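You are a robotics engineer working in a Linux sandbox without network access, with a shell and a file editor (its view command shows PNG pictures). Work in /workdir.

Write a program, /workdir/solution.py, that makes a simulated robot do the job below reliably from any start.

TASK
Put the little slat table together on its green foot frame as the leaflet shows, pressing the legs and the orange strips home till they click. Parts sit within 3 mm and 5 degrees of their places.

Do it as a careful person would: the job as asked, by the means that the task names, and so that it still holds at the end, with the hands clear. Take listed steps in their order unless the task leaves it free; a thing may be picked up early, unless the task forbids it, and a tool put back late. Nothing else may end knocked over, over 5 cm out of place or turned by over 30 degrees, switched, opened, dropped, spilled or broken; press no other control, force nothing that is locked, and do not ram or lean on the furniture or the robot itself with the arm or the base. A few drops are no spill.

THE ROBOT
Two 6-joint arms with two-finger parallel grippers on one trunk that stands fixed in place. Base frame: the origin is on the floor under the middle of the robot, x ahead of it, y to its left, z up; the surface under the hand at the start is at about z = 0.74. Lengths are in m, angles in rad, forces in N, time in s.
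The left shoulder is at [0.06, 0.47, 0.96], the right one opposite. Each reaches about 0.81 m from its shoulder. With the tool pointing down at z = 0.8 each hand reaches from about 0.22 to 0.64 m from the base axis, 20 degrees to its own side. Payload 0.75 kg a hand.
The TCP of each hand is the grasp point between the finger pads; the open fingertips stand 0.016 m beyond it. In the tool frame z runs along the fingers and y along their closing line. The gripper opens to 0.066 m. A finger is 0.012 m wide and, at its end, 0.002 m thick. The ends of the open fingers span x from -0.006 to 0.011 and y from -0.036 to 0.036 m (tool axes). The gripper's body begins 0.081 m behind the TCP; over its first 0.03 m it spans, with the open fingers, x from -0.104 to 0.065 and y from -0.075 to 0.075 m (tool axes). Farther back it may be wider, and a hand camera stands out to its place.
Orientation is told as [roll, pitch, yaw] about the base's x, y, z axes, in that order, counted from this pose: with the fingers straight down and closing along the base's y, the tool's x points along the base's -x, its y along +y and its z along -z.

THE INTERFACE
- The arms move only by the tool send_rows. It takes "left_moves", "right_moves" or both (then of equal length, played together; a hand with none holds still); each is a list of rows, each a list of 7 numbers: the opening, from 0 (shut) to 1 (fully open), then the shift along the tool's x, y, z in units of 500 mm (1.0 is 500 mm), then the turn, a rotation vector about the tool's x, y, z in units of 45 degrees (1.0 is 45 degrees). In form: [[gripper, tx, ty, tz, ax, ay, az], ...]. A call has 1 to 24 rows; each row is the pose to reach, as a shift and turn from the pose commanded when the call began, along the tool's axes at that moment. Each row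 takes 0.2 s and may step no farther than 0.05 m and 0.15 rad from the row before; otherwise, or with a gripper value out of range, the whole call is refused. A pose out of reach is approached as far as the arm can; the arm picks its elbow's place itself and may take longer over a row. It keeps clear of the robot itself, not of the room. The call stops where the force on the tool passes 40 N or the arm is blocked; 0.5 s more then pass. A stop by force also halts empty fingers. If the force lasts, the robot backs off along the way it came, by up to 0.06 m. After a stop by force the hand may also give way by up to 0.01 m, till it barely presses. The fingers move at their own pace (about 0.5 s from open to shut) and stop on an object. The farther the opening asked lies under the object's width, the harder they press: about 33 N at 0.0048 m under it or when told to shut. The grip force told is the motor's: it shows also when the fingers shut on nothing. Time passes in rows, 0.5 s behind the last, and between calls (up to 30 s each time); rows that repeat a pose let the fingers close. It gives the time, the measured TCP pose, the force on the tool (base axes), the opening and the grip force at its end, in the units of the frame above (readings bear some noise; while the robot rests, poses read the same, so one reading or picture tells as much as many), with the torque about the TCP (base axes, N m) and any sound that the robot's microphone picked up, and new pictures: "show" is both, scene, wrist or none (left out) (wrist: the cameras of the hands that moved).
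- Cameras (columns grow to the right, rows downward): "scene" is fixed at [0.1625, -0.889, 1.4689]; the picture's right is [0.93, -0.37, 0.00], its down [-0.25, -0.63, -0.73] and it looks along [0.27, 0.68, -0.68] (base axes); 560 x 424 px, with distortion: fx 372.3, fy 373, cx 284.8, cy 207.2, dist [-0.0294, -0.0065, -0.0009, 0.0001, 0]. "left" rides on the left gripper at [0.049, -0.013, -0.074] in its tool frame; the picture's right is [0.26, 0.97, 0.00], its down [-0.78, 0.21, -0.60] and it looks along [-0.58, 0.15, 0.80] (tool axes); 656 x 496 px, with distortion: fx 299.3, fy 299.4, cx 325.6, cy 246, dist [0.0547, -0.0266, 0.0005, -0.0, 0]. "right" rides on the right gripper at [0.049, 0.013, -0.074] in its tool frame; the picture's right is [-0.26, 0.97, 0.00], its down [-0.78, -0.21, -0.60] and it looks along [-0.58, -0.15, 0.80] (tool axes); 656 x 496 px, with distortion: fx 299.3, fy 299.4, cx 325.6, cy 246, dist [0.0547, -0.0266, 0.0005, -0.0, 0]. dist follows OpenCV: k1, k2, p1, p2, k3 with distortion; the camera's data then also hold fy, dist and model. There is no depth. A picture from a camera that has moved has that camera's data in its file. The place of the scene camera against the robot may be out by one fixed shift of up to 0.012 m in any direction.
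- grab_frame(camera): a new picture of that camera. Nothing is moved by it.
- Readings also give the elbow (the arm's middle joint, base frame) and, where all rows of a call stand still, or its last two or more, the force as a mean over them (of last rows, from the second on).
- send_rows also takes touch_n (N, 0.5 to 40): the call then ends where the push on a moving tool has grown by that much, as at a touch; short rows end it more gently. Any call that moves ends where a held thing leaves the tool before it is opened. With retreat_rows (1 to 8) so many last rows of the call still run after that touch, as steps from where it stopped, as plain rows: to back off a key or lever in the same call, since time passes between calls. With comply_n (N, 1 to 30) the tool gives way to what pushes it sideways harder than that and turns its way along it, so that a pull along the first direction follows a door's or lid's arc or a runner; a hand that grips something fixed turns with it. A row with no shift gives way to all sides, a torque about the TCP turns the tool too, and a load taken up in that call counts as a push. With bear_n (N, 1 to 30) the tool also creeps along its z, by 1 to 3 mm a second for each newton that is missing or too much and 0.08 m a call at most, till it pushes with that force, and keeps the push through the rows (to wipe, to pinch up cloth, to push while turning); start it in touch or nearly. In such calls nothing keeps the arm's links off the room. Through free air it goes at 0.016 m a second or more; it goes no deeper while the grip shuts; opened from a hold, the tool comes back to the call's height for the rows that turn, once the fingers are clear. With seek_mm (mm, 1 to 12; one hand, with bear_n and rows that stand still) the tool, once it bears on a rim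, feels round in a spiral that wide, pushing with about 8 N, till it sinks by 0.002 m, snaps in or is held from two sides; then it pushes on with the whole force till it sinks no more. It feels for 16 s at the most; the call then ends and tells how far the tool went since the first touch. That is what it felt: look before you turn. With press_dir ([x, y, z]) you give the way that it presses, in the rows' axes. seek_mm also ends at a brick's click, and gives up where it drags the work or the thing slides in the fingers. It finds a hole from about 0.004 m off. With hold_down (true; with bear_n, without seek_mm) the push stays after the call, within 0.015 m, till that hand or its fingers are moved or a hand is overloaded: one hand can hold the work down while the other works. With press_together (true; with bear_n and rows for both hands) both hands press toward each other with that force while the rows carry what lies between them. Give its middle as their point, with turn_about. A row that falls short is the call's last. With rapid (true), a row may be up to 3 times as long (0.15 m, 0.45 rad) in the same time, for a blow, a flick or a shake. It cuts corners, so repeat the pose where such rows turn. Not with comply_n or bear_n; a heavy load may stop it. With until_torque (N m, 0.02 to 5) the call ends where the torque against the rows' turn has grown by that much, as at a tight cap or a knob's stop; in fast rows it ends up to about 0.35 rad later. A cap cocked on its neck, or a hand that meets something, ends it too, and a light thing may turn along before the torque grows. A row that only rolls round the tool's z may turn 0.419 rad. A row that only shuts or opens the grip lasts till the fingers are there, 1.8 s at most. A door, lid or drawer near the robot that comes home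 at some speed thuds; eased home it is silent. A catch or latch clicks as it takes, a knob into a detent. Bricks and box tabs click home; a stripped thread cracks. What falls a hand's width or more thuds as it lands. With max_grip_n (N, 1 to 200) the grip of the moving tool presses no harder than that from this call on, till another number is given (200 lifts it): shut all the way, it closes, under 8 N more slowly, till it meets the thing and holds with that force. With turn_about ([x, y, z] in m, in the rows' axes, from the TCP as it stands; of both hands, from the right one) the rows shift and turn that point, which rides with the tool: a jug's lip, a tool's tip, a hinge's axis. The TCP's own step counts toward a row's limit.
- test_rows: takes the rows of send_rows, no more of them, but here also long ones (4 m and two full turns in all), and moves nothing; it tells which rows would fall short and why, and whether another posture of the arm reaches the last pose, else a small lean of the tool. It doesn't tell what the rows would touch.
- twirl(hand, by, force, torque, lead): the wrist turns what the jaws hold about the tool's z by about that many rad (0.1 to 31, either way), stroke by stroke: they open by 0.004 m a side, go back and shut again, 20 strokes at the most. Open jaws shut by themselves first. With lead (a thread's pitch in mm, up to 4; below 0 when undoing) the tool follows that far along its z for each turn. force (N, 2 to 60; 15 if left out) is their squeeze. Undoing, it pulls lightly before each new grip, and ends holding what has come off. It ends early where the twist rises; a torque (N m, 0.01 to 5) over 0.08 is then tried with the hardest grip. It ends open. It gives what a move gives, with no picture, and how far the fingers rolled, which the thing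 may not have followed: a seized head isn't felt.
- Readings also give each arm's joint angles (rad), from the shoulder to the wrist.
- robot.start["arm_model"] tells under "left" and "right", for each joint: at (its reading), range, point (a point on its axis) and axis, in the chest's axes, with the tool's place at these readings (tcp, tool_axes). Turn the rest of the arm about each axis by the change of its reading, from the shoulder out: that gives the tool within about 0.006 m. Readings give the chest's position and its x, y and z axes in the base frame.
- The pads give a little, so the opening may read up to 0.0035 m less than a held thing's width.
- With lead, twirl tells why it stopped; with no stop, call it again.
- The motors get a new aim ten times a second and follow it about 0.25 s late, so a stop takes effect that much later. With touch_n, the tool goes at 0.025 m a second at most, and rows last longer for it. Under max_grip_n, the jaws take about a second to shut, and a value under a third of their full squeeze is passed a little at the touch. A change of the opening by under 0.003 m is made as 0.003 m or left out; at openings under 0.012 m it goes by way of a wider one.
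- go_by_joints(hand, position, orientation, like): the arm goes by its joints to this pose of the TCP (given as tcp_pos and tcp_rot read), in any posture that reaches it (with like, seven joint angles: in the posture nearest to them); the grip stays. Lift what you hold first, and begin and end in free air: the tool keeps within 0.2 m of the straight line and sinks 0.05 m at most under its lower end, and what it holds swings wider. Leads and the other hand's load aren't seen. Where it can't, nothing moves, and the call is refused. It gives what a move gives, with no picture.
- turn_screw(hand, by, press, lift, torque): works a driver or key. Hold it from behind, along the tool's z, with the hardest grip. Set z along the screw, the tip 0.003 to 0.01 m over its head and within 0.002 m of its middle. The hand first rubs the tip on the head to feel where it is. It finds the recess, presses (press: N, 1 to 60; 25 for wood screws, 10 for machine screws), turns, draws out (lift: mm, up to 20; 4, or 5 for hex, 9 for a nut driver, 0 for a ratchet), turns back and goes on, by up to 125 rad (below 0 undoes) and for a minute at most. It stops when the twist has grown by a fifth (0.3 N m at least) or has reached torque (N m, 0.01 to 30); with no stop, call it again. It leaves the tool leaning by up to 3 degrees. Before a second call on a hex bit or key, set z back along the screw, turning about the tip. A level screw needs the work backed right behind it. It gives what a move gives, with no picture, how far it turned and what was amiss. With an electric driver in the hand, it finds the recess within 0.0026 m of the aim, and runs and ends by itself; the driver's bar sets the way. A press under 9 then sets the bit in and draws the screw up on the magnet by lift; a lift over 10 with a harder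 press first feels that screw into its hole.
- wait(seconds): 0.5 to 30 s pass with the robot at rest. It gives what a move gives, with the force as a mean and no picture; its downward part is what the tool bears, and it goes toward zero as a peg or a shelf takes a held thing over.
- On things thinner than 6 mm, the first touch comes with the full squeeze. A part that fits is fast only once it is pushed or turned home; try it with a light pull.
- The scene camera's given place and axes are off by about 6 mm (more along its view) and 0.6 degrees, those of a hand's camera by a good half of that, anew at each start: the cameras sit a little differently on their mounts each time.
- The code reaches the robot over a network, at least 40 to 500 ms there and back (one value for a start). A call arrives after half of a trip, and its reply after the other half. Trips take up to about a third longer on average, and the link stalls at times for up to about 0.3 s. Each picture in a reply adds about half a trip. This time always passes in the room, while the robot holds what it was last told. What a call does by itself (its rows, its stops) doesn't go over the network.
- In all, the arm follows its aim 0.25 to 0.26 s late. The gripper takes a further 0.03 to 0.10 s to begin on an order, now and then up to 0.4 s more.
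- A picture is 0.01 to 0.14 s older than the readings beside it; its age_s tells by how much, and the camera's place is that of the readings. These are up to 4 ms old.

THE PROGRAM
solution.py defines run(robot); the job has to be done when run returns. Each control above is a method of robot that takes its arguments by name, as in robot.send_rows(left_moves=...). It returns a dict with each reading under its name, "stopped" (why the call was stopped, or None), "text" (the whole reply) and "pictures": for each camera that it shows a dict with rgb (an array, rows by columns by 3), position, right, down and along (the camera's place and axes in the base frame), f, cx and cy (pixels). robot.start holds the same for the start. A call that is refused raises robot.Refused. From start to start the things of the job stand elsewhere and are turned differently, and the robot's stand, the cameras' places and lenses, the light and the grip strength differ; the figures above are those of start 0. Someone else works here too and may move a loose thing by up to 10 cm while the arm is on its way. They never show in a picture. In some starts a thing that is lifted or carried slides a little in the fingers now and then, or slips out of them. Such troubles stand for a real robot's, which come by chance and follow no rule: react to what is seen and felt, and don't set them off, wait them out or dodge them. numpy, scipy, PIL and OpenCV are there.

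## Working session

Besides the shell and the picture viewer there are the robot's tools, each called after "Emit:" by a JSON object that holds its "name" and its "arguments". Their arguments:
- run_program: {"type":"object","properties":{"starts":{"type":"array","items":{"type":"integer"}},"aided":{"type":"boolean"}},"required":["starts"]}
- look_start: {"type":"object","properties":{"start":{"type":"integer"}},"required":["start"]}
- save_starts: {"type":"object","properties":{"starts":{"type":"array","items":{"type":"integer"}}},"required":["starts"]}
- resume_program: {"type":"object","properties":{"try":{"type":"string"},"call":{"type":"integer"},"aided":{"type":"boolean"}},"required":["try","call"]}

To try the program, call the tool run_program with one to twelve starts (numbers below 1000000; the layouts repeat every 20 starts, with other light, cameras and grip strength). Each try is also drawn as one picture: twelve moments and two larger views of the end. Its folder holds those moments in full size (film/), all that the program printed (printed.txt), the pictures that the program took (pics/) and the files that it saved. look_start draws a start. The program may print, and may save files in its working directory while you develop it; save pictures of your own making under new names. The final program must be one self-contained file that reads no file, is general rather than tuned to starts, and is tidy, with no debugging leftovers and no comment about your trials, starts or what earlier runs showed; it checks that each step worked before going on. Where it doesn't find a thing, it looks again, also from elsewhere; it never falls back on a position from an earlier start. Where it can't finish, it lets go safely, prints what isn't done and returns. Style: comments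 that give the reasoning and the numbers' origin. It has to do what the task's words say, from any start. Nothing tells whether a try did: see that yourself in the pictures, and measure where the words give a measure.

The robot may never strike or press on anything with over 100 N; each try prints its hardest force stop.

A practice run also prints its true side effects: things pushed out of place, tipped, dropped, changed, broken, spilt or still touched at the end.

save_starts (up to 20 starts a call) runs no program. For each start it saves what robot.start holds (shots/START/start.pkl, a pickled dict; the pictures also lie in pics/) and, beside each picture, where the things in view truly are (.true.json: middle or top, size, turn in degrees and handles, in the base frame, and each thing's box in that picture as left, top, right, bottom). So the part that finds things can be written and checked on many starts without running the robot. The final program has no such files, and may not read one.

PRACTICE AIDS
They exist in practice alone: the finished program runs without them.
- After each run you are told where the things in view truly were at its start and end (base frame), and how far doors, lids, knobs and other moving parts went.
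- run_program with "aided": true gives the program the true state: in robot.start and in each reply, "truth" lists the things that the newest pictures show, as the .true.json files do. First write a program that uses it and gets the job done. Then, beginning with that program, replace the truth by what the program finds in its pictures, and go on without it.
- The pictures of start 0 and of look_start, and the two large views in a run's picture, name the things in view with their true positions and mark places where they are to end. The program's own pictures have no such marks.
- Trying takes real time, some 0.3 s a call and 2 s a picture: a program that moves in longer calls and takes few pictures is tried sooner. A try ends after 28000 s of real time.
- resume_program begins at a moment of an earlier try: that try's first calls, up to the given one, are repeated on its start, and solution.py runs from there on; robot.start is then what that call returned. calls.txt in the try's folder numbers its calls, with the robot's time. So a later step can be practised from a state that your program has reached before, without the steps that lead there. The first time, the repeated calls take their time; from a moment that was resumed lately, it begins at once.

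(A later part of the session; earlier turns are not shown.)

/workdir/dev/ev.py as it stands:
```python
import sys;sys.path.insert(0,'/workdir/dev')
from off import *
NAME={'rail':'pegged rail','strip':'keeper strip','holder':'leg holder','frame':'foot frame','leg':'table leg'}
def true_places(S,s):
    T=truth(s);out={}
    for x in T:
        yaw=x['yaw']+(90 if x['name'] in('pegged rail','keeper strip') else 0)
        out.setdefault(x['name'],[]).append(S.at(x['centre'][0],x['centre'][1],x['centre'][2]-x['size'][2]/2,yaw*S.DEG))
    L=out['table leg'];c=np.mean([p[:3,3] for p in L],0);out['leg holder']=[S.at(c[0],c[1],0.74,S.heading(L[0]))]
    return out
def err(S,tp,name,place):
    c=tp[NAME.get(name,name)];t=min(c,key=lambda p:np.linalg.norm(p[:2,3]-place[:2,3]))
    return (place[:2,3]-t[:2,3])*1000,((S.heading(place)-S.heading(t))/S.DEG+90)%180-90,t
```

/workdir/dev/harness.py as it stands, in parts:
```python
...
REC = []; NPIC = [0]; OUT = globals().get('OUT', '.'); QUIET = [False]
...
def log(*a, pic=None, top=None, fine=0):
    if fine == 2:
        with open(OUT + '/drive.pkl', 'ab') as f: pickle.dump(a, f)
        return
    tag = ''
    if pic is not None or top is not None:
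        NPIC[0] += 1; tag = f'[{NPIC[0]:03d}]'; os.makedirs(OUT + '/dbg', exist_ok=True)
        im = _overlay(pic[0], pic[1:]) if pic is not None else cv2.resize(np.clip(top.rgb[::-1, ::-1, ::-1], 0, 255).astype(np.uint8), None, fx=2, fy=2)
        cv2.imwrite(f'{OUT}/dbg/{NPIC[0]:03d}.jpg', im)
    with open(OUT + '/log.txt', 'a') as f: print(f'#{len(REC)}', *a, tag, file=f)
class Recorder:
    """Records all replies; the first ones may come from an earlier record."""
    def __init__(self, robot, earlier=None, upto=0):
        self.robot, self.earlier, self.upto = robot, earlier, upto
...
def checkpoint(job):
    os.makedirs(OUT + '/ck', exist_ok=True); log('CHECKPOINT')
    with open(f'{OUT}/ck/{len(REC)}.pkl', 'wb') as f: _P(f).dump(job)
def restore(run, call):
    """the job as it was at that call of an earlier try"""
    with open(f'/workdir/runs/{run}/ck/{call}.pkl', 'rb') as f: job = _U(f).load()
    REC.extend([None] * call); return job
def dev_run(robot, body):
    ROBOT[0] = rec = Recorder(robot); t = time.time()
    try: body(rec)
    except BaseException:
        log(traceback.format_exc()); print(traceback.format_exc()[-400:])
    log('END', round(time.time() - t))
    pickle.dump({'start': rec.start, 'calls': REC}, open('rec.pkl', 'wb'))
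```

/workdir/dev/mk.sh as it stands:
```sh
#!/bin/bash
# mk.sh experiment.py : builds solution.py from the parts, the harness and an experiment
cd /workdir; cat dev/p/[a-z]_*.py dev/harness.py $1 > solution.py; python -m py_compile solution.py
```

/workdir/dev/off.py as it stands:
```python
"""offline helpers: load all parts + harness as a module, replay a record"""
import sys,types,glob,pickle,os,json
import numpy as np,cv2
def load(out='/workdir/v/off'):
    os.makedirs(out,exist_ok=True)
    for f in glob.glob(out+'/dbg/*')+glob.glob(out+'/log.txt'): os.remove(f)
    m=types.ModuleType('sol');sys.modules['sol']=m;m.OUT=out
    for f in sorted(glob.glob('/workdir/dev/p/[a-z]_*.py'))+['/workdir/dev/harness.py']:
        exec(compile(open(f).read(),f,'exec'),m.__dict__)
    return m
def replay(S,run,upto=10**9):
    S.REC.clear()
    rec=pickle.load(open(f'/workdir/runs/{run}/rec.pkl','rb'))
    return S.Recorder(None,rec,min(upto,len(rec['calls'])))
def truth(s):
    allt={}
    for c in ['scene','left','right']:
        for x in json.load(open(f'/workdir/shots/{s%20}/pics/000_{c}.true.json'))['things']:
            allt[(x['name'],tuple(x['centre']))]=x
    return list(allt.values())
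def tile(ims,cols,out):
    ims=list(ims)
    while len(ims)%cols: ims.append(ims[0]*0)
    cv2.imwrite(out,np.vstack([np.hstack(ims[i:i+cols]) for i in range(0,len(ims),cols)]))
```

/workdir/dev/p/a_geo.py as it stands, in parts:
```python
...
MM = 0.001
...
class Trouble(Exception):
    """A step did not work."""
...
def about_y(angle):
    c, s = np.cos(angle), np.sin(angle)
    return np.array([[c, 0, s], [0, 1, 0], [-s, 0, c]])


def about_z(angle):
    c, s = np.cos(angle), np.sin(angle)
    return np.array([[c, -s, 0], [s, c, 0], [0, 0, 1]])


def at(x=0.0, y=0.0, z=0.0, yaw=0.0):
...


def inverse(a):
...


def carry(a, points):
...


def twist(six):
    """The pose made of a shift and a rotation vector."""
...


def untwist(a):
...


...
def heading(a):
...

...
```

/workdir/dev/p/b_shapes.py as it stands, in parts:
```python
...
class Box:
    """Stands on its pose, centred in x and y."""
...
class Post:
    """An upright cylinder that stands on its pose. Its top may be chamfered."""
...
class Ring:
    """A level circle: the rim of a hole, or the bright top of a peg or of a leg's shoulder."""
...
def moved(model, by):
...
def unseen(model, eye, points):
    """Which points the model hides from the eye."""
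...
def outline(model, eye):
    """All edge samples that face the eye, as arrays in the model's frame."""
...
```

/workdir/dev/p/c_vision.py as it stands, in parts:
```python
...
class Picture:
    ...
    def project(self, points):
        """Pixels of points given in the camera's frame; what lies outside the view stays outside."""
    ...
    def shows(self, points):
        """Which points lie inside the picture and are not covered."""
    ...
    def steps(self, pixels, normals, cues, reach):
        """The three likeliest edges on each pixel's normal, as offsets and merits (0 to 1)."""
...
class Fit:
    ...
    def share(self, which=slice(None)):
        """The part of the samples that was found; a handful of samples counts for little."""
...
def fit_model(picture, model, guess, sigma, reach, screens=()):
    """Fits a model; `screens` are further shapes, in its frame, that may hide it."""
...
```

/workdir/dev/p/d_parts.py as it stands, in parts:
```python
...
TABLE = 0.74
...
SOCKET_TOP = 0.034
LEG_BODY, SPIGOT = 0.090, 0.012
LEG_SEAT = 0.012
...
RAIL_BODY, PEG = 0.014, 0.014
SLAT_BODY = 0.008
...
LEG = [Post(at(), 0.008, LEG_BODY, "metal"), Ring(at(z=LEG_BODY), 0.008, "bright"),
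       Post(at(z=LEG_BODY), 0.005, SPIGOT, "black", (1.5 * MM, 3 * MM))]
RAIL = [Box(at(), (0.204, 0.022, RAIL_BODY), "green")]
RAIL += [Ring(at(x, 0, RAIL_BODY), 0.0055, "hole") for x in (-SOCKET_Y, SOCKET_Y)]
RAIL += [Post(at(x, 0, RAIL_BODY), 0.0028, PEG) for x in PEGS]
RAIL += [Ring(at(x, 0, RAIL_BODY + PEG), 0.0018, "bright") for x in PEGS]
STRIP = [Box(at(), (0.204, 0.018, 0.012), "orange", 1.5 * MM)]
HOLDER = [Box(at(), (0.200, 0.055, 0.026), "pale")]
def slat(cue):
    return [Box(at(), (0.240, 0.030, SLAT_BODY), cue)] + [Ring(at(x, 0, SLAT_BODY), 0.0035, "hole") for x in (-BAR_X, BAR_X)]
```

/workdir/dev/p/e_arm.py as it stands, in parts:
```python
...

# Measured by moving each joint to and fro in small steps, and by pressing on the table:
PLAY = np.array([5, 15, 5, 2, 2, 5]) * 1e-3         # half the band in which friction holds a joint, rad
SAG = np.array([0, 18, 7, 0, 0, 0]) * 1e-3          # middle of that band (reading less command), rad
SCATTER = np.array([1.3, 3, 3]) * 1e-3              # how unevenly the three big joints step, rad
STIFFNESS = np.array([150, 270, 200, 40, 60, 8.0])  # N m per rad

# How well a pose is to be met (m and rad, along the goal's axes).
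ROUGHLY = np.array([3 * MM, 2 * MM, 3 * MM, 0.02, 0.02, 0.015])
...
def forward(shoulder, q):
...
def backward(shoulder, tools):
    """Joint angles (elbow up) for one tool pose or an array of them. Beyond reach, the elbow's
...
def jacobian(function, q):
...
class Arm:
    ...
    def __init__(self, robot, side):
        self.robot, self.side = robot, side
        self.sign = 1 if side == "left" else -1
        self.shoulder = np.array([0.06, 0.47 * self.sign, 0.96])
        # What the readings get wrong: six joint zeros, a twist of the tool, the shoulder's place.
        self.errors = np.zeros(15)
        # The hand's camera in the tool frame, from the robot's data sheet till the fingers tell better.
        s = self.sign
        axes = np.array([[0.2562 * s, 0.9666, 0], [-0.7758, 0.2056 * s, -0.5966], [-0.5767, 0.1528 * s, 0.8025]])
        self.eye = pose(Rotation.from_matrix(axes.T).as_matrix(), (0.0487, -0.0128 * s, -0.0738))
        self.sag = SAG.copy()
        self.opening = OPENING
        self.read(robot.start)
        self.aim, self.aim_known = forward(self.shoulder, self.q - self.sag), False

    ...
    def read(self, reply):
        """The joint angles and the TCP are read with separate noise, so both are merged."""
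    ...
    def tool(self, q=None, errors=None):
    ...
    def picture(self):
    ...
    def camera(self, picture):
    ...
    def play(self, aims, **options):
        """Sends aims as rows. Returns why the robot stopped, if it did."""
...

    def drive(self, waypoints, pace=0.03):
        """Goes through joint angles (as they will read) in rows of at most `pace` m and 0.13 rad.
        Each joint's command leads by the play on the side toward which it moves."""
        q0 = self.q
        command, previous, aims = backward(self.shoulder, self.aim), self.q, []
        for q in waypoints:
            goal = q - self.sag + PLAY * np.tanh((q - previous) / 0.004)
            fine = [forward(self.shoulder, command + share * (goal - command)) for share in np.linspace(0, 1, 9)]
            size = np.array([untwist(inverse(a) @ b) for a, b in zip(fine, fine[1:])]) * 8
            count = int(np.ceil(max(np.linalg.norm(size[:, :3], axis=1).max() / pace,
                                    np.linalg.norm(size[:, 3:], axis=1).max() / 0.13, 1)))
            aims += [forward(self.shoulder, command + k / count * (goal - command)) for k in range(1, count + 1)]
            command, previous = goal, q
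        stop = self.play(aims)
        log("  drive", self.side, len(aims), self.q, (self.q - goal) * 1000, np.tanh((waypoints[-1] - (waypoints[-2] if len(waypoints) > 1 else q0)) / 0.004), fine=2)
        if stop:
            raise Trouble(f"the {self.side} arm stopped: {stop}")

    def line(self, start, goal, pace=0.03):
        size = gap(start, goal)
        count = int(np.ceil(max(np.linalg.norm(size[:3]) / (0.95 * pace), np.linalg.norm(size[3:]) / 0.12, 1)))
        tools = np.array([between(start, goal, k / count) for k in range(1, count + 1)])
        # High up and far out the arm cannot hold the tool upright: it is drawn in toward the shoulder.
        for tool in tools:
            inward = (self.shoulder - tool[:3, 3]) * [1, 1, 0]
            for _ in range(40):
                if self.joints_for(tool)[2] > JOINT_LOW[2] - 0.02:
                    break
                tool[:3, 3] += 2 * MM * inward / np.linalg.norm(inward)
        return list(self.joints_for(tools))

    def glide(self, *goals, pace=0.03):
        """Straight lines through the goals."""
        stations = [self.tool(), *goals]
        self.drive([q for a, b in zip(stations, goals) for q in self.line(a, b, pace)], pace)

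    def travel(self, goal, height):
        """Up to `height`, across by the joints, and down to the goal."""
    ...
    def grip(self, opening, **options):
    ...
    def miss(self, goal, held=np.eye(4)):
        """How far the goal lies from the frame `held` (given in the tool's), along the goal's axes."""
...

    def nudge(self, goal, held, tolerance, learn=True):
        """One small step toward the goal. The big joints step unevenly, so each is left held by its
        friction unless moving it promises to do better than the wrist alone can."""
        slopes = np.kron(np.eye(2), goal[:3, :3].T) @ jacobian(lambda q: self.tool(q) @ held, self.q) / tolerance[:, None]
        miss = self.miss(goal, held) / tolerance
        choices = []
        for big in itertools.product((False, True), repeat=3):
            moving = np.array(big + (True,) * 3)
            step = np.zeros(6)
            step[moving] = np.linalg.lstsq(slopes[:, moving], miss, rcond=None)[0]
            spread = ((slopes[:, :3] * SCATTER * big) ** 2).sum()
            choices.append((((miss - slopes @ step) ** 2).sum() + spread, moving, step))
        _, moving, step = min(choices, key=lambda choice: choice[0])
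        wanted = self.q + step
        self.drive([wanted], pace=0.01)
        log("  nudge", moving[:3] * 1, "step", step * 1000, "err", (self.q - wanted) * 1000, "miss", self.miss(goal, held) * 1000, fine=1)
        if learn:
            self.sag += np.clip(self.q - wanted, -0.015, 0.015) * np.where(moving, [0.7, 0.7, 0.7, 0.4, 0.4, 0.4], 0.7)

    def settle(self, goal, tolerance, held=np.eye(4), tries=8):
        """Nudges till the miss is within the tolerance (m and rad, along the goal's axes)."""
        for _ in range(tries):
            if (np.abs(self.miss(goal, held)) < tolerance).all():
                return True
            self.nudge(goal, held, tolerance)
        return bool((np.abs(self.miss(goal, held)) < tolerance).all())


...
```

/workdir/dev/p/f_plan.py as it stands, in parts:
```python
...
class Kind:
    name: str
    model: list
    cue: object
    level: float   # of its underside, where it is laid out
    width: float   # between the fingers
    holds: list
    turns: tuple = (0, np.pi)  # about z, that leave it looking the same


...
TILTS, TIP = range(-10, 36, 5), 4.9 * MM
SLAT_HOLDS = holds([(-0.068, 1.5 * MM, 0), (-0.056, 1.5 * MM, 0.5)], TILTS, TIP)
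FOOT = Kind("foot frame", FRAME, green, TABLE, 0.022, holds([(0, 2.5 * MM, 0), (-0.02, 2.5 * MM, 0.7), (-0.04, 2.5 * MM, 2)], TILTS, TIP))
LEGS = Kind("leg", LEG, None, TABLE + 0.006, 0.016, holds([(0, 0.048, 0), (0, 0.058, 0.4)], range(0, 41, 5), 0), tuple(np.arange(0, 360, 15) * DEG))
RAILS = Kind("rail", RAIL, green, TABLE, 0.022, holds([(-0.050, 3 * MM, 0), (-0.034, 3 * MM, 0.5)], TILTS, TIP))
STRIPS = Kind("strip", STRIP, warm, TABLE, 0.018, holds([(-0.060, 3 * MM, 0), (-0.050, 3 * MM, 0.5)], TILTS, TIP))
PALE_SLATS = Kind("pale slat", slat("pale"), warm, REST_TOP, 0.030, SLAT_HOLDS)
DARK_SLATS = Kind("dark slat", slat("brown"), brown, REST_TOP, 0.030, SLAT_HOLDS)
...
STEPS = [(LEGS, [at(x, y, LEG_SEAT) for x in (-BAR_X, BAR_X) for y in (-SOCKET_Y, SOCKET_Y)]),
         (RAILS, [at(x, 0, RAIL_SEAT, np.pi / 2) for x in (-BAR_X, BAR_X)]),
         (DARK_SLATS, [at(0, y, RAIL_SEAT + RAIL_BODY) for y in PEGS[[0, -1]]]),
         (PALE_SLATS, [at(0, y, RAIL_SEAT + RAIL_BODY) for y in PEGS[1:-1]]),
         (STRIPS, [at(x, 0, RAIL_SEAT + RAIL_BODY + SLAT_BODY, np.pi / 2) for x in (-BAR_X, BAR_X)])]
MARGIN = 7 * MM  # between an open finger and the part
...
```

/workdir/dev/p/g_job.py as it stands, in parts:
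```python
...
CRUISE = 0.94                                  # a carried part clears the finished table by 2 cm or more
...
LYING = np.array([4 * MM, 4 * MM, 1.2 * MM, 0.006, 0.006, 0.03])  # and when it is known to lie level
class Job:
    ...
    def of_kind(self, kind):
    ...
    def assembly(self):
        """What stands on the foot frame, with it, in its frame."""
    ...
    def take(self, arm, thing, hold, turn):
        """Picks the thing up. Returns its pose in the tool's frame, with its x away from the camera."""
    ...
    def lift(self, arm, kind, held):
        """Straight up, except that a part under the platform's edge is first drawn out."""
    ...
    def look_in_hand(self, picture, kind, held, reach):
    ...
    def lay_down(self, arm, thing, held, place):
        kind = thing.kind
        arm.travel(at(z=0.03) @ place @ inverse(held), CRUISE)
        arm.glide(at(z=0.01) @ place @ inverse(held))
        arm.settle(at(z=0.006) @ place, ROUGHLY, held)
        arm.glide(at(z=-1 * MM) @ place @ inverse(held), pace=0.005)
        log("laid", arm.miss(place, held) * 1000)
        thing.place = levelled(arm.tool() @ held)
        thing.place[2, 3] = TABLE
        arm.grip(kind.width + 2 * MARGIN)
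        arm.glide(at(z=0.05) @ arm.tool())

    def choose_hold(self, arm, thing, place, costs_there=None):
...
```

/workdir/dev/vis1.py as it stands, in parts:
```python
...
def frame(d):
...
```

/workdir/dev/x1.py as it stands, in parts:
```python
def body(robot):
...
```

View /workdir/v/t.jpg

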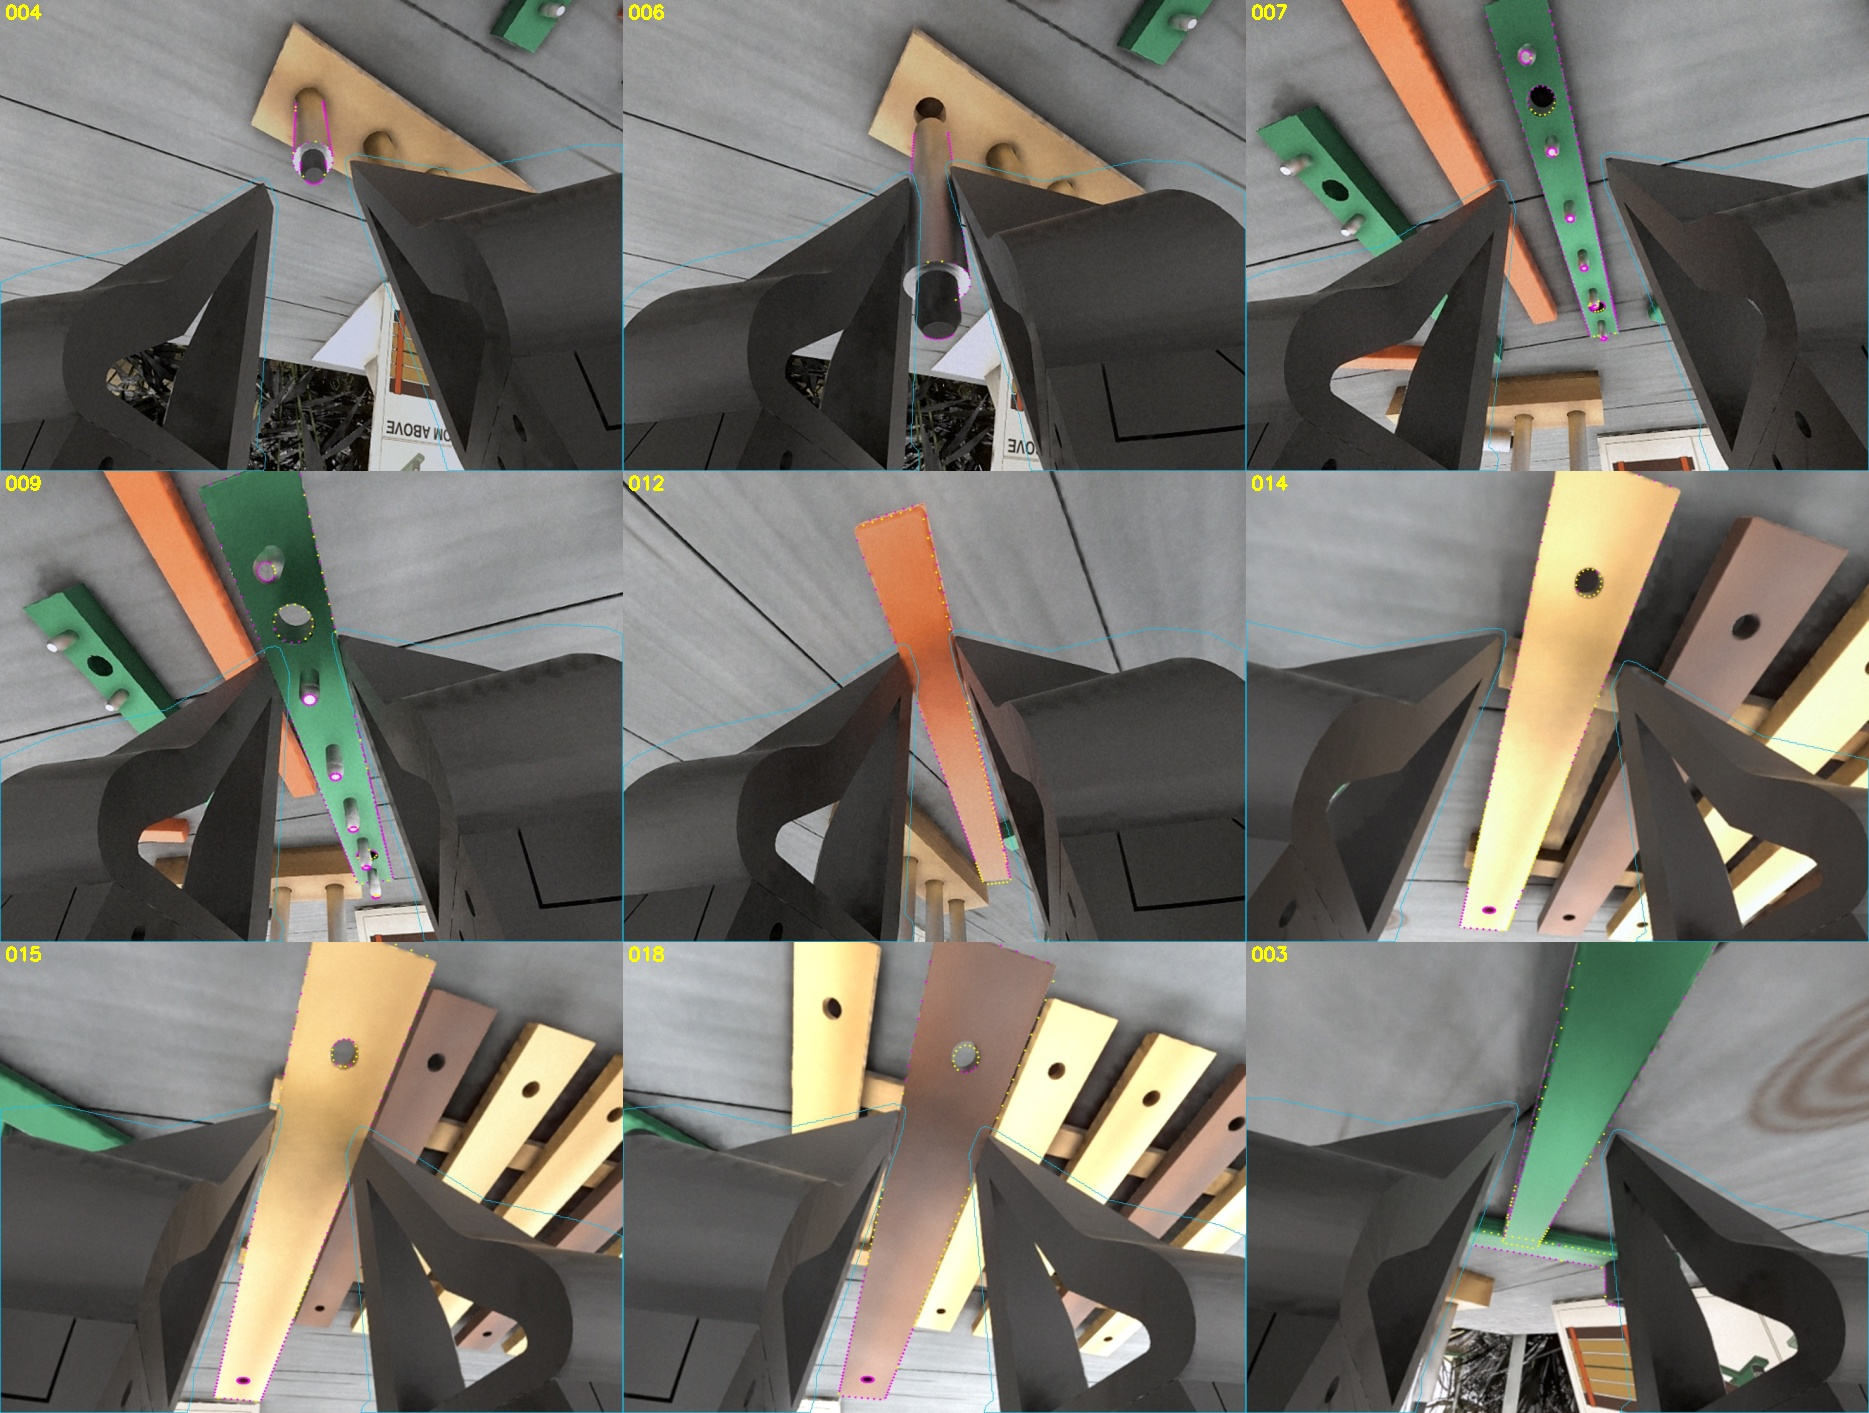

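```bash
cd /workdir; python - <<'E'
p='/workdir/dev/harness.py';s=open(p).read()
s=s.replace("        cv2.imwrite(f'{OUT}/dbg/{NPIC[0]:03d}.jpg', im)\n","""        cv2.imwrite(f'{OUT}/dbg/{NPIC[0]:03d}.jpg', im)
        if pic is not None:
            P = pic[0]
            with open(f'{OUT}/dbg/{NPIC[0]:03d}.pkl', 'wb') as f: pickle.dump(dict(what=a[:2], call=max(i for i, r in enumerate(REC) if r and r[0] == 'grab_frame'), covered=np.packbits(P.covered), camera=P.arm.camera(P), eye=P.arm.eye, width=P.width, poses=[x.pose for x in pic[1:]]), f)
""")
open(p,'w').write(s)
E
cat > dev/t_dims.py <<'E'
import sys,time;sys.path.insert(0,'/workdir/dev')
from ev import *
from scipy.optimize import least_squares
S=load();at=S.at;Box,Post,Ring=S.Box,S.Post,S.Ring;MM=1e-3
# collect pictures + fitted poses by replaying the run
items=[]
def log(*a,pic=None,**k):
    if pic is not None and a[0] in('look','inhand'): items.append((a[0],pic[0],pic[1].pose))
S.log=log;S.checkpoint=lambda j:0
orig=S.Job.look_in_hand
def lih(self,picture,kind,held,reach):
    fit,h=orig(self,picture,kind,held,reach);DATA.append((kind.name,picture,S.inverse(picture.arm.eye)@h,'hand'));return fit,h
S.Job.look_in_hand=lih;DATA=[]
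o2=S.Job.look_at
def la(self,picture,thing,*a):
    r=o2(self,picture,thing,*a);DATA.append((thing.kind.name,picture,S.inverse(picture.arm.camera(picture))@thing.place,'lying'));return r
S.Job.look_at=la
exec(open('/workdir/dev/x1.py').read(),S.__dict__);S.body(replay(S,'012_start112'))
pickle.dump([(n,dict(rgb=p.rgb,f=p.focal[0],fy=p.focal[1],cx=p.centre[0],cy=p.centre[1],dist=p.dist),p.covered,g,w,p.arm.camera(p)) for n,p,g,w in DATA],open('/tmp/close.pkl','wb'))
E
python dev/t_dims.py; cat > dev/t_dims2.py <<'E'
import sys,time;sys.path.insert(0,'/workdir/dev')
from ev import *
from scipy.optimize import least_squares
S=load();at=S.at;Box,Post,Ring=S.Box,S.Post,S.Ring;MM=1e-3
D=pickle.load(open('/tmp/close.pkl','rb'))
def rail(p): return [Box(at(),(p['L'],p['W'],p['H']),'green',p['R'])]+[Ring(at(x,0,p['H']),p['hole'],'hole') for x in(-.068,.068)]+[Post(at(x,0,p['H']),.0028,.028-p['H']) for x in S.PEGS]+[Ring(at(x,0,p['top']),p['pr'],'bright') for x in (np.arange(6)-2.5)*p['pitch']]
def sl(c): return lambda p:[Box(at(),(p['L'],p['W'],.008),c,p['R'])]+[Ring(at(x,0,.008),p['hole'],'hole') for x in(-p['hx'],p['hx'])]
M={'rail':(rail,dict(L=204,W=22,H=14,R=.3,hole=5.5,top=28,pr=1.8,pitch=34),dict(L=.2,W=.3,top=.2,pitch=.03)),
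'pale slat':(sl('pale'),dict(L=240,W=30,R=.3,hole=3.5,hx=95),dict(L=.3,hx=.1)),'dark slat':(sl('brown'),dict(L=240,W=30,R=.3,hole=3.5,hx=95),dict(L=.3,hx=.1)),
'strip':(lambda p:[Box(at(),(p['L'],p['W'],p['H']),'orange',p['R'])],dict(L=204,W=18,H=12,R=1.5),dict(L=.1,W=.1,H=.1)),
'leg':(lambda p:[Post(at(),p['r'],p['B'],'metal'),Ring(at(z=p['B']),p['r2'],'bright'),Post(at(z=p['B']),p['sr'],.102-p['B'],'black',(p['c'],p['ch']))],dict(r=8,B=90,r2=8,sr=5,c=1.5,ch=3),dict(r=.1))}
for name,(make,p0,sg) in M.items():
    X=[]
    for n,d,cov,g,w,cam in D:
        if n==name: P=S.Picture(d);P.rgb=d['rgb'];P.covered=cov;X.append([P,g,w,g.copy()])
    keys=list(p0);v0=np.array([p0[k] for k in keys],float);v=v0.copy();sv=np.array([sg.get(k,2.) for k in keys])
    for it,reach in enumerate((6,5,4,3,3,2,2)):
        H=np.zeros((len(v)+6*len(X),)*2);b=np.zeros(len(H));n=len(v);st=[]
        for i,(P,g,w,g0) in enumerate(X):
            eye=S.inverse(g)[:3,3];mk=lambda v:make(dict(zip(keys,v*MM)));e=S.outline(mk(v),eye);use=~S.unseen(mk(v),eye,e[0])&P.shows(S.carry(g,e[0]))&~np.char.startswith(e[3],'under')
            px=P.project(S.carry(g,e[0]));N=(P.project(S.carry(g,e[0]+1e-4*e[1]))-px)[:,::-1]*[-1,1];o=P.project(S.carry(g,e[0]+1e-4*e[2]))-px;N*=(np.sign((N*o).sum(1))/np.linalg.norm(N,axis=1))[:,None]
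            off,mer=P.steps(px[use],N[use],e[3][use],reach);off,mer=off[:,0],mer[:,0];wt=mer/(1+(off/(.4*reach))**2)**2
            J=np.zeros((use.sum(),len(H)))
            for k in range(n):
                e2=S.outline(mk(v+.01*np.eye(n)[k]),eye)[0]
                if len(e2)==len(px): J[:,k]=((P.project(S.carry(g,e2))-px)*N).sum(1)[use]/.01
            for k in range(6): J[:,n+6*i+k]=((P.project(S.carry(g@S.twist(1e-6*np.eye(6)[k]),e[0]))-px)*N).sum(1)[use]/1e-6
            H+=J.T@(J*wt[:,None])*4;b+=J.T@(wt*off)*4;pr=np.array([3e-3,3e-3,1.5e-3,.008,.01,.03])**-2;c=slice(n+6*i,n+6*i+6);H[c,c]+=np.diag(pr);b[c]-=pr*S.untwist(S.inverse(g0)@g);st.append(np.mean((abs(off)<.7)&(mer>.15)))
        H[:n,:n]+=np.diag(sv**-2);b[:n]-=(v-v0)/sv**2;d=np.linalg.solve(H,b);v+=d[:n]
        for i,x in enumerate(X): x[1]=x[1]@S.twist(d[n+6*i:n+6*i+6])
    print(name,{k:'%.2f±%.2f'%(a,s) for k,a,s in zip(keys,v,np.sqrt(np.diag(np.linalg.inv(H))))},np.round(st,2).tolist(),[(S.untwist(S.inverse(x[3])@x[1])*1000).round(1).tolist()[2] for x in X])
E
python dev/t_dims2.py; python - <<'E'
import pickle,cv2,numpy as np
D=pickle.load(open('/tmp/close.pkl','rb'));im=lambda i:np.clip(D[i][1]['rgb'][:,:,::-1],0,255).astype(np.uint8)
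print([(i,d[0],d[4]) for i,d in enumerate(D)])
c=lambda i,x,y:cv2.resize(im(i)[y-45:y+45,x-45:x+45],None,fx=4,fy=4,interpolation=cv2.INTER_CUBIC)
cv2.imwrite('/workdir/v/t.png',np.hstack([c(5,85,175),c(7,345,290),c(4,325,125),c(10,285,60)]))
E
```

```text
rail {'L': '204.04±0.13', 'W': '21.75±0.06', 'H': '14.75±0.21', 'R': '-0.19±0.15', 'hole': '5.76±0.03', 'top': '27.98±0.19', 'pr': '1.83±0.01', 'pitch': '34.01±0.02'} [0.94, 0.91, 0.81] [-0.0, -0.0, 0.0]
pale slat {'L': '240.04±0.21', 'W': '30.01±0.09', 'R': '-0.02±0.17', 'hole': '3.85±0.03', 'hx': '94.99±0.08'} [0.82, 0.64, 0.86] [0.1, 0.0, -0.1]
dark slat {'L': '239.85±0.23', 'W': '30.21±0.11', 'R': '0.43±0.30', 'hole': '3.70±0.04', 'hx': '95.04±0.08'} [0.65, 0.63, 0.6] [0.1, -0.1, 0.1]
strip {'L': '204.00±0.10', 'W': '18.02±0.10', 'H': '11.99±0.10', 'R': '-0.39±0.30'} [0.99, 0.95, 0.7] [-0.3, -0.6, -0.7]
leg {'r': '8.02±0.07', 'B': '89.95±0.19', 'r2': '8.07±0.08', 'sr': '5.01±0.06', 'c': '1.62±0.20', 'ch': '3.33±0.39'} [0.85, 0.85, 0.92] [0.5, 0.0, -0.0]
[(0, 'foot frame', 'lying'), (1, 'foot frame', 'lying'), (2, 'leg', 'lying'), (3, 'leg', 'lying'), (4, 'leg', 'hand'), (5, 'rail', 'lying'), (6, 'rail', 'lying'), (7, 'rail', 'hand'), (8, 'strip', 'lying'), (9, 'strip', 'lying'), (10, 'strip', 'hand'), (11, 'pale slat', 'lying'), (12, 'pale slat', 'lying'), (13, 'pale slat', 'hand'), (14, 'dark slat', 'lying'), (15, 'dark slat', 'lying'), (16, 'dark slat', 'hand')]
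```

View /workdir/v/t.png

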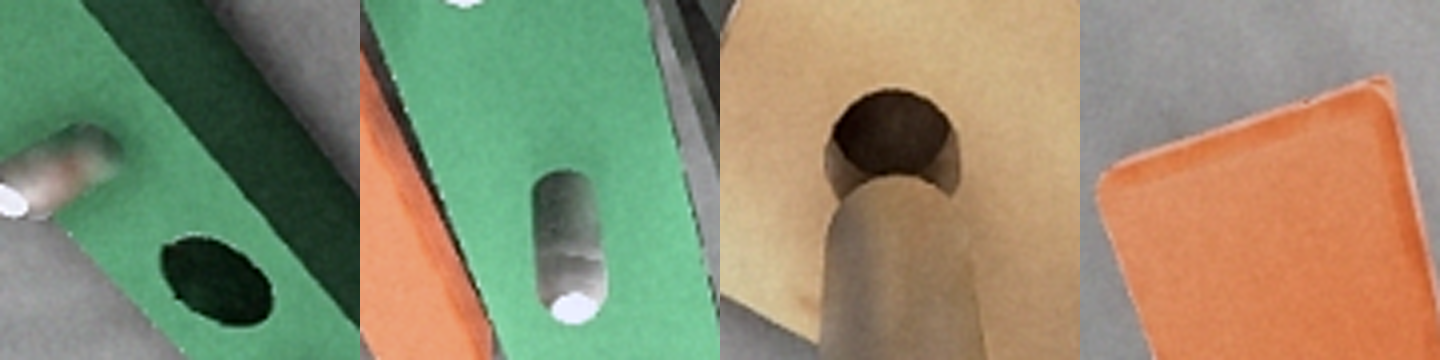

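```bash
cd /workdir; sed -i "s/dict(L=.2,W=.3,top=.2,pitch=.03)/dict(L=.05,W=.01,R=.01,top=.05,pitch=.01)/; s/L=204,W=22,H=14,R=.3/L=204,W=22,H=14,R=0/" dev/t_dims2.py; python dev/t_dims2.py | head -1
sed -i 's/0.0055, "hole"/0.0058, "hole"/; s/0.0035, "hole"/0.0038, "hole"/; s/"orange", 1.5 \* MM)/"orange")/; s/0.0028, PEG)/0.003, PEG, "", (1.2 * MM, 4 * MM))/; s/(1.5 \* MM, 3 \* MM)/(1.6 * MM, 3.3 * MM)/' dev/p/d_parts.py
cat > dev/t_drive.py <<'E'
import sys,time;sys.path.insert(0,'/workdir/dev')
from ev import *
S=load()
R=[]
for run in sys.argv[1:]:
    rec=pickle.load(open(f'/workdir/runs/{run}/rec.pkl','rb'))
    with open(f'/workdir/runs/{run}/drive.pkl','rb') as f:
        try:
            while 1: a=pickle.load(f);R.append((run,)+a[1:])
        except EOFError: pass
def mom(q):
    T=S.forward(np.zeros(3),q);u=np.array([np.cos(q[0]),np.sin(q[0]),0]);el=S.about_z(q[0])@S.about_y(q[1])@S.UPPER_ARM;wr=T[:3,3]-S.HAND*T[:3,2];h=T[:3,3]-.11*T[:3,2]
    return np.array([0,(h@u)+.5*(el@u),(h-el)@u,0,(h-wr)@u,0])
for key in sorted({r[:2] for r in R}):
    X=[r for r in R if r[:2]==key];print(key,len(X))
    for j in range(6):
        A=[(r[4][j],np.sign(r[5][j]),mom(r[3])[j],r[2]>1) for r in X if abs(r[5][j])>.9];A=np.array(A,float)
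        if len(A)<6: continue
        m=A[:,2]-A[:,2].mean();M=np.c_[np.ones(len(A)),-A[:,1],m*10,-A[:,1]*m*10];c=np.linalg.solve(M.T@M+np.diag([0,0,.3,.3]),M.T@A[:,0]);res=A[:,0]-M@c
        print('  q%d n=%d mom %.2f sag %.1f play %.1f dsag/0.1 %.1f dplay %.1f rms %.1f (long %.1f, single %.1f)'%(j,len(A),A[:,2].mean(),*c,res.std(),np.sqrt((res[A[:,3]>0]**2).mean()),np.sqrt((res[A[:,3]==0]**2).mean() if (A[:,3]==0).any() else 0)))
E
python dev/t_drive.py 012_start112; cat runs/012_start101/log.txt | head -3
```

```text
rail {'L': '204.02±0.05', 'W': '21.99±0.01', 'H': '14.58±0.08', 'R': '0.00±0.01', 'hole': '5.77±0.03', 'top': '28.00±0.05', 'pr': '1.83±0.01', 'pitch': '34.00±0.01'} [0.94, 0.91, 0.8] [-0.2, -0.1, 0.0]
('012_start112', 'left') 46
  q1 n=29 mom 0.49 sag 18.4 play 13.5 dsag/0.1 4.4 dplay 1.8 rms 3.4 (long 3.9, single 1.9)
  q2 n=16 mom 0.23 sag 6.7 play 8.5 dsag/0.1 0.3 dplay 2.3 rms 3.6 (long 4.0, single 2.1)
  q3 n=8 mom 0.00 sag 0.1 play 4.1 dsag/0.1 0.0 dplay 0.0 rms 2.9 (long 2.8, single 3.0)
  q4 n=29 mom 0.01 sag 3.2 play 3.2 dsag/0.1 10.3 dplay 5.1 rms 3.3 (long 3.1, single 3.8)
  q5 n=13 mom 0.00 sag 1.1 play 5.9 dsag/0.1 0.0 dplay 0.0 rms 4.4 (long 4.5, single 4.1)
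('012_start112', 'right') 52
  q1 n=29 mom 0.50 sag 17.4 play 13.5 dsag/0.1 0.8 dplay 1.8 rms 5.5 (long 6.5, single 3.0)
  q2 n=14 mom 0.25 sag 7.3 play 8.7 dsag/0.1 1.6 dplay 7.4 rms 3.1 (long 3.5, single 2.3)
  q4 n=33 mom 0.00 sag 1.0 play 2.7 dsag/0.1 1.2 dplay 1.5 rms 3.9 (long 4.1, single 3.7)
  q5 n=9 mom 0.00 sag 2.7 play 8.2 dsag/0.1 0.0 dplay 0.0 rms 3.1 (long nan, single 3.1)
#14 Traceback (most recent call last):
  File "solution.py", line 1231, in dev_run
    try: body(rec)/workdir/dev/t_drive.py:20: RuntimeWarning: Mean of empty slice.
  print('  q%d n=%d mom %.2f sag %.1f play %.1f dsag/0.1 %.1f dplay %.1f rms %.1f (long %.1f, single %.1f)'%(j,len(A),A[:,2].mean(),*c,res.std(),np.sqrt((res[A[:,3]>0]**2).mean()),np.sqrt((res[A[:,3]==0]**2).mean() if (A[:,3]==0).any() else 0)))
numpy/_core/_methods.py:144: RuntimeWarning: invalid value encountered in scalar divide
  ret = ret.dtype.type(ret / rcount)
```

```bash
cd /workdir; python - <<'E'
p='/workdir/dev/p/e_arm.py';s=open(p).read()
a=s.index('# Measured by moving each joint');b=s.index('# How well a pose')
s=s[:a]+'''# Measured by moving each joint to and fro in small steps, and by pressing on the table:
PLAY = np.array([5.5, 13.5, 8, 3.5, 2.5, 6.5]) * 1e-3  # half the band in which friction holds a joint, rad
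SAG = np.array([0, 18, 7, 0, 1.5, 0]) * 1e-3           # middle of that band (reading less command), rad
SCATTER = np.array([1.3, 2.5, 2.5]) * 1e-3             # how unevenly the three big joints step, rad
STIFFNESS = np.array([150, 270, 200, 40, 60, 8.0])     # N m per rad

'''+s[b:]
s=s.replace("        self.sag = SAG.copy()\n","        self.sag, self.play_of_joints = SAG.copy(), PLAY.copy()\n".replace("play_of_joints","band"))
a=s.index('    def drive(self');b=s.index('    def line(self')
s=s[:a]+'''    def command(self, goals, pace, **options):
        """Goes through joint commands in rows of at most `pace` m and 0.13 rad."""
        previous, aims = backward(self.shoulder, self.aim), []
        for goal in goals:
            fine = [forward(self.shoulder, q) for q in np.linspace(previous, goal, 9)]
            size = np.array([untwist(inverse(a) @ b) for a, b in zip(fine, fine[1:])]) * 8
            count = int(np.ceil(max(np.linalg.norm(size[:, :3], axis=1).max() / pace,
                                    np.linalg.norm(size[:, 3:], axis=1).max() / 0.13, 1)))
            aims += [forward(self.shoulder, q) for q in np.linspace(previous, goal, count + 1)[1:]]
            previous = goal
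        return self.play(aims, **options)

    def drive(self, waypoints, pace=0.03, free=True):
        """Goes through joint angles, as they will read. Each command leads by the band of friction on
        the side toward which the joint moves. A move through free air teaches band and sag."""
        ways = np.tanh(np.diff([self.q, *waypoints], axis=0) / 0.0015)
        stop = self.command(waypoints - self.sag + self.band * ways, pace)
        log("  drive", self.side, len(waypoints), self.q, (self.q - backward(self.shoulder, self.aim)) * 1000, ways[-1], fine=2)
        if stop:
            raise Trouble(f"the {self.side} arm stopped: {stop}")
        if free:
            error = np.clip(self.q - waypoints[-1], -0.012, 0.012) * np.abs(ways[-1]) * [1, 1, 1, 0.5, 0.5, 0.7]
            self.sag += 0.35 * error
            self.band = np.clip(self.band - 0.2 * error * ways[-1], 0.4 * PLAY, 2 * PLAY)

    def push(self, point, force, start):
        """Presses straight down at a point of the tool's frame, from the joint angles `start`. Aiming
        deeper would not do: the soft joints would push as much sideways. So each joint's command
        leads by just the torque that this force takes of it."""
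        torques = -force * jacobian(lambda q: self.tool(q) @ at(*point), start)[2]
        lead = torques / STIFFNESS
        return self.command([start - self.sag + lead + self.band * np.tanh(lead / 0.01)], 0.012)

'''+s[b:]
s=s.replace("def glide(self, *goals, pace=0.03):","def glide(self, *goals, pace=0.03, free=True):").replace("self.line(a, b, pace)], pace)","self.line(a, b, pace)], pace, free)")
s=s.replace("def nudge(self, goal, held, tolerance, learn=True):","def nudge(self, goal, held, tolerance, free=True):").replace("self.drive([wanted], pace=0.01)","self.drive([wanted], 0.01, free)")
a=s.index("        if learn:\n");b=s.index("\n    def settle")
s=s[:a]+s[b:]
open(p,'w').write(s)
p='/workdir/dev/p/f_plan.py';s=open(p).read()
s=s.replace("    holds: list\n","    holds: list\n    entry: float = 0.0  # how far above its seat it can first touch\n")
s=s.replace("range(0, 41, 5), 0), tuple(","range(0, 41, 5), 0), SOCKET_TOP - LEG_SEAT, tuple(").replace("0.5)], TILTS, TIP))\nSTRIPS","0.5)], TILTS, TIP), SPIGOT)\nSTRIPS").replace("0.5)], TILTS, TIP))\nPALE","0.5)], TILTS, TIP), PEG - SLAT_BODY)\nPALE").replace("0.030, SLAT_HOLDS)","0.030, SLAT_HOLDS, PEG)")
open(p,'w').write(s)
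p='/workdir/dev/p/g_job.py';s=open(p).read()
s=s.replace("arm.glide(at(z=-1 * MM) @ place @ inverse(held), pace=0.005)","arm.glide(at(z=-1 * MM) @ place @ inverse(held), pace=0.005, free=False)")
s=s.rstrip()+'''

    # -- putting a part on the frame

    def measure(self, arm, kind, held, reach, sigma):
        """Sees the held part and the growing table in one picture, so that the arm's errors drop out."""
        picture = arm.picture()
        in_hand, held = self.look_in_hand(picture, kind, held, 8)
        camera, place = arm.camera(picture), self.frame.place
        fit = fit_model(picture, self.assembly(), inverse(camera) @ place, sigma, reach, moved(kind.model, inverse(place) @ arm.tool() @ held))
        log("measure", kind.name, len(in_hand.found), round(in_hand.share(), 2), len(fit.found), round(fit.share(), 2),
            untwist(inverse(place) @ camera @ fit.pose) * 1000, pic=(picture, in_hand, fit))
        if in_hand.share() < 0.35:
            raise Trouble(f"the {kind.name} is not in the hand as it should be")
        if fit.share() < 0.3:
            raise Trouble("the table is not where it was")
        self.frame.place = camera @ fit.pose
        return held

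    def put(self, arm, kind, held, seat):
        def goal(above, aside=0.0):
            return self.frame.place @ seat @ at(0, aside, above)

        self.frame.place = at(*self.frame.place[:2, 3], TABLE, heading(self.frame.place))
        # A long part would hide its own seat, so the first look is taken from beside it.
        aside = 0.0 if kind is LEGS else 0.022 * np.sign(-seat[:3, 1] @ seat[:3, 3])
        first = goal(kind.entry + 0.022, aside)
        arm.travel(first @ inverse(held), CRUISE)
        held = self.measure(arm, kind, held, 20, LYING)
        fine = np.array([0.7 * MM, 0.6 * MM, 1.2 * MM, 0.012, 0.007, 0.03 if kind is LEGS else 0.004])
        arm.glide(goal(kind.entry + 0.014) @ inverse(held), goal(kind.entry + 0.006) @ inverse(held), pace=0.012)
        arm.settle(goal(kind.entry + 4 * MM), 2 * fine, held)
        held = self.measure(arm, kind, held, 6, LYING * [0.25, 0.25, 0.6, 0.6, 0.6, 0.15])
        arm.settle(goal(kind.entry + 3 * MM), fine, held)
        for depth in (0, 2.5 * MM, 5 * MM, 7 * MM):
            arm.nudge(goal(kind.entry - depth), held, fine, free=False)
        log("engaged", arm.miss(goal(0), held) * 1000, arm.force)
        return held


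'''
open(p,'w').write(s)
E
cat > dev/x2.py <<'E'
def body(robot):
    job=restore('012_start112',52)
    for a in job.arms: a.band=PLAY.copy();a.sag=SAG.copy()
    arm=job.right;kind=LEGS
    seats=sorted(STEPS[0][1],key=lambda s:-np.linalg.norm((job.frame.place@s)[:2,3]-arm.shoulder[:2]))
    for seat in seats:
        thing,(cost,hold,turn,t2)=min(((t,job.choose_hold(arm,t,job.frame.place@seat)) for t in job.of_kind(kind)),key=lambda c:c[1][0])
        log('PICK',kind.name,cost)
        held=job.take(arm,thing,hold,turn);job.lift(arm,kind,held);job.things.remove(thing)
        st=seat@at(yaw=t2);held=job.put(arm,kind,held,st);g=job.frame.place@st
        arm.glide(g@at(z=.004)@inverse(held),pace=.004,free=False);log('down',arm.miss(g,held)*1000,arm.force)
        arm.glide(g@inverse(held),pace=.004,free=False);log('down',arm.miss(g,held)*1000,arm.force)
        for f in (5,10,15,20,25):
            stop=arm.push(held[:3,3],f,arm.q if f==5 else q0);q0=arm.q if f==5 else q0;log('push',f,arm.miss(g,held)*1000,arm.force)
            if stop or 'click' in arm.reply['text']: break
        arm.drive([arm.q],free=False)
        job.measure(arm,kind,held,6,LYING)
        arm.grip(kind.width+2*MARGIN);arm.glide(at(z=.07)@arm.tool());job.built.append((kind,seat))
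    checkpoint(job)
def run(robot): dev_run(robot, body)
E
dev/mk.sh dev/x2.py
```

```text
(no output)
```

Emit:
{"name": "resume_program", "arguments": {"try": "012_start112", "call": 52}}

```text
start 112: the program ran to its end; ended at 328 s after 127 calls; force stops 0; side effects: none; picture: runs/013_start112/film.png
truly, at the start (base frame, m): foot frame middle [0.492, 0.028, 0.757], turned -63.0 degrees; pegged rail middle [0.358, -0.154, 0.754], turned -90.0 degrees; pegged rail middle [0.371, -0.259, 0.754], turned -87.0 degrees; dark slat middle [0.401, 0.417, 0.756], turned -7.0 degrees; pale slat middle [0.407, 0.467, 0.756], turned -7.0 degrees; pale slat middle [0.394, 0.367, 0.756], turned -7.0 degrees; pale slat middle [0.388, 0.318, 0.756], turned -7.0 degrees; pale slat middle [0.376, 0.219, 0.756], turned -7.0 degrees; dark slat middle [0.382, 0.268, 0.756], turned -7.0 degrees; table leg middle [0.559, -0.2, 0.797], turned -97.0 degrees; table leg middle [0.553, -0.25, 0.797], turned -97.0 degrees; table leg middle [0.547, -0.299, 0.797], turned -97.0 degrees; table leg middle [0.541, -0.349, 0.797], turned -97.0 degrees; keeper strip middle [0.335, -0.199, 0.746], turned -88.0 degrees; keeper strip middle [0.428, -0.406, 0.746], turned -20.0 degrees; slat rest middle [0.391, 0.343, 0.746], turned -97.0 degrees
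truly, at the end (base frame, m): foot frame middle [0.413, 0.017, 0.757], turned -30.0 degrees; pegged rail middle [0.358, -0.154, 0.754], turned -90.0 degrees; pegged rail middle [0.371, -0.259, 0.754], turned -87.0 degrees; dark slat middle [0.401, 0.417, 0.756], turned -7.0 degrees; pale slat middle [0.407, 0.467, 0.756], turned -7.0 degrees; pale slat middle [0.394, 0.367, 0.756], turned -7.0 degrees; pale slat middle [0.388, 0.318, 0.756], turned -7.0 degrees; pale slat middle [0.376, 0.219, 0.756], turned -7.0 degrees; dark slat middle [0.382, 0.268, 0.756], turned -7.0 degrees; table leg middle [0.529, 0.028, 0.803], turned -44.0 degrees; table leg middle [0.365, 0.124, 0.803], turned -16.0 degrees; table leg middle [0.296, 0.007, 0.803], turned -61.0 degrees; table leg middle [0.46, -0.089, 0.803], turned -90.0 degrees; keeper strip middle [0.335, -0.199, 0.746], turned -88.0 degrees; keeper strip middle [0.428, -0.406, 0.746], turned -20.0 degrees; slat rest middle [0.391, 0.343, 0.746], turned -97.0 degrees
```

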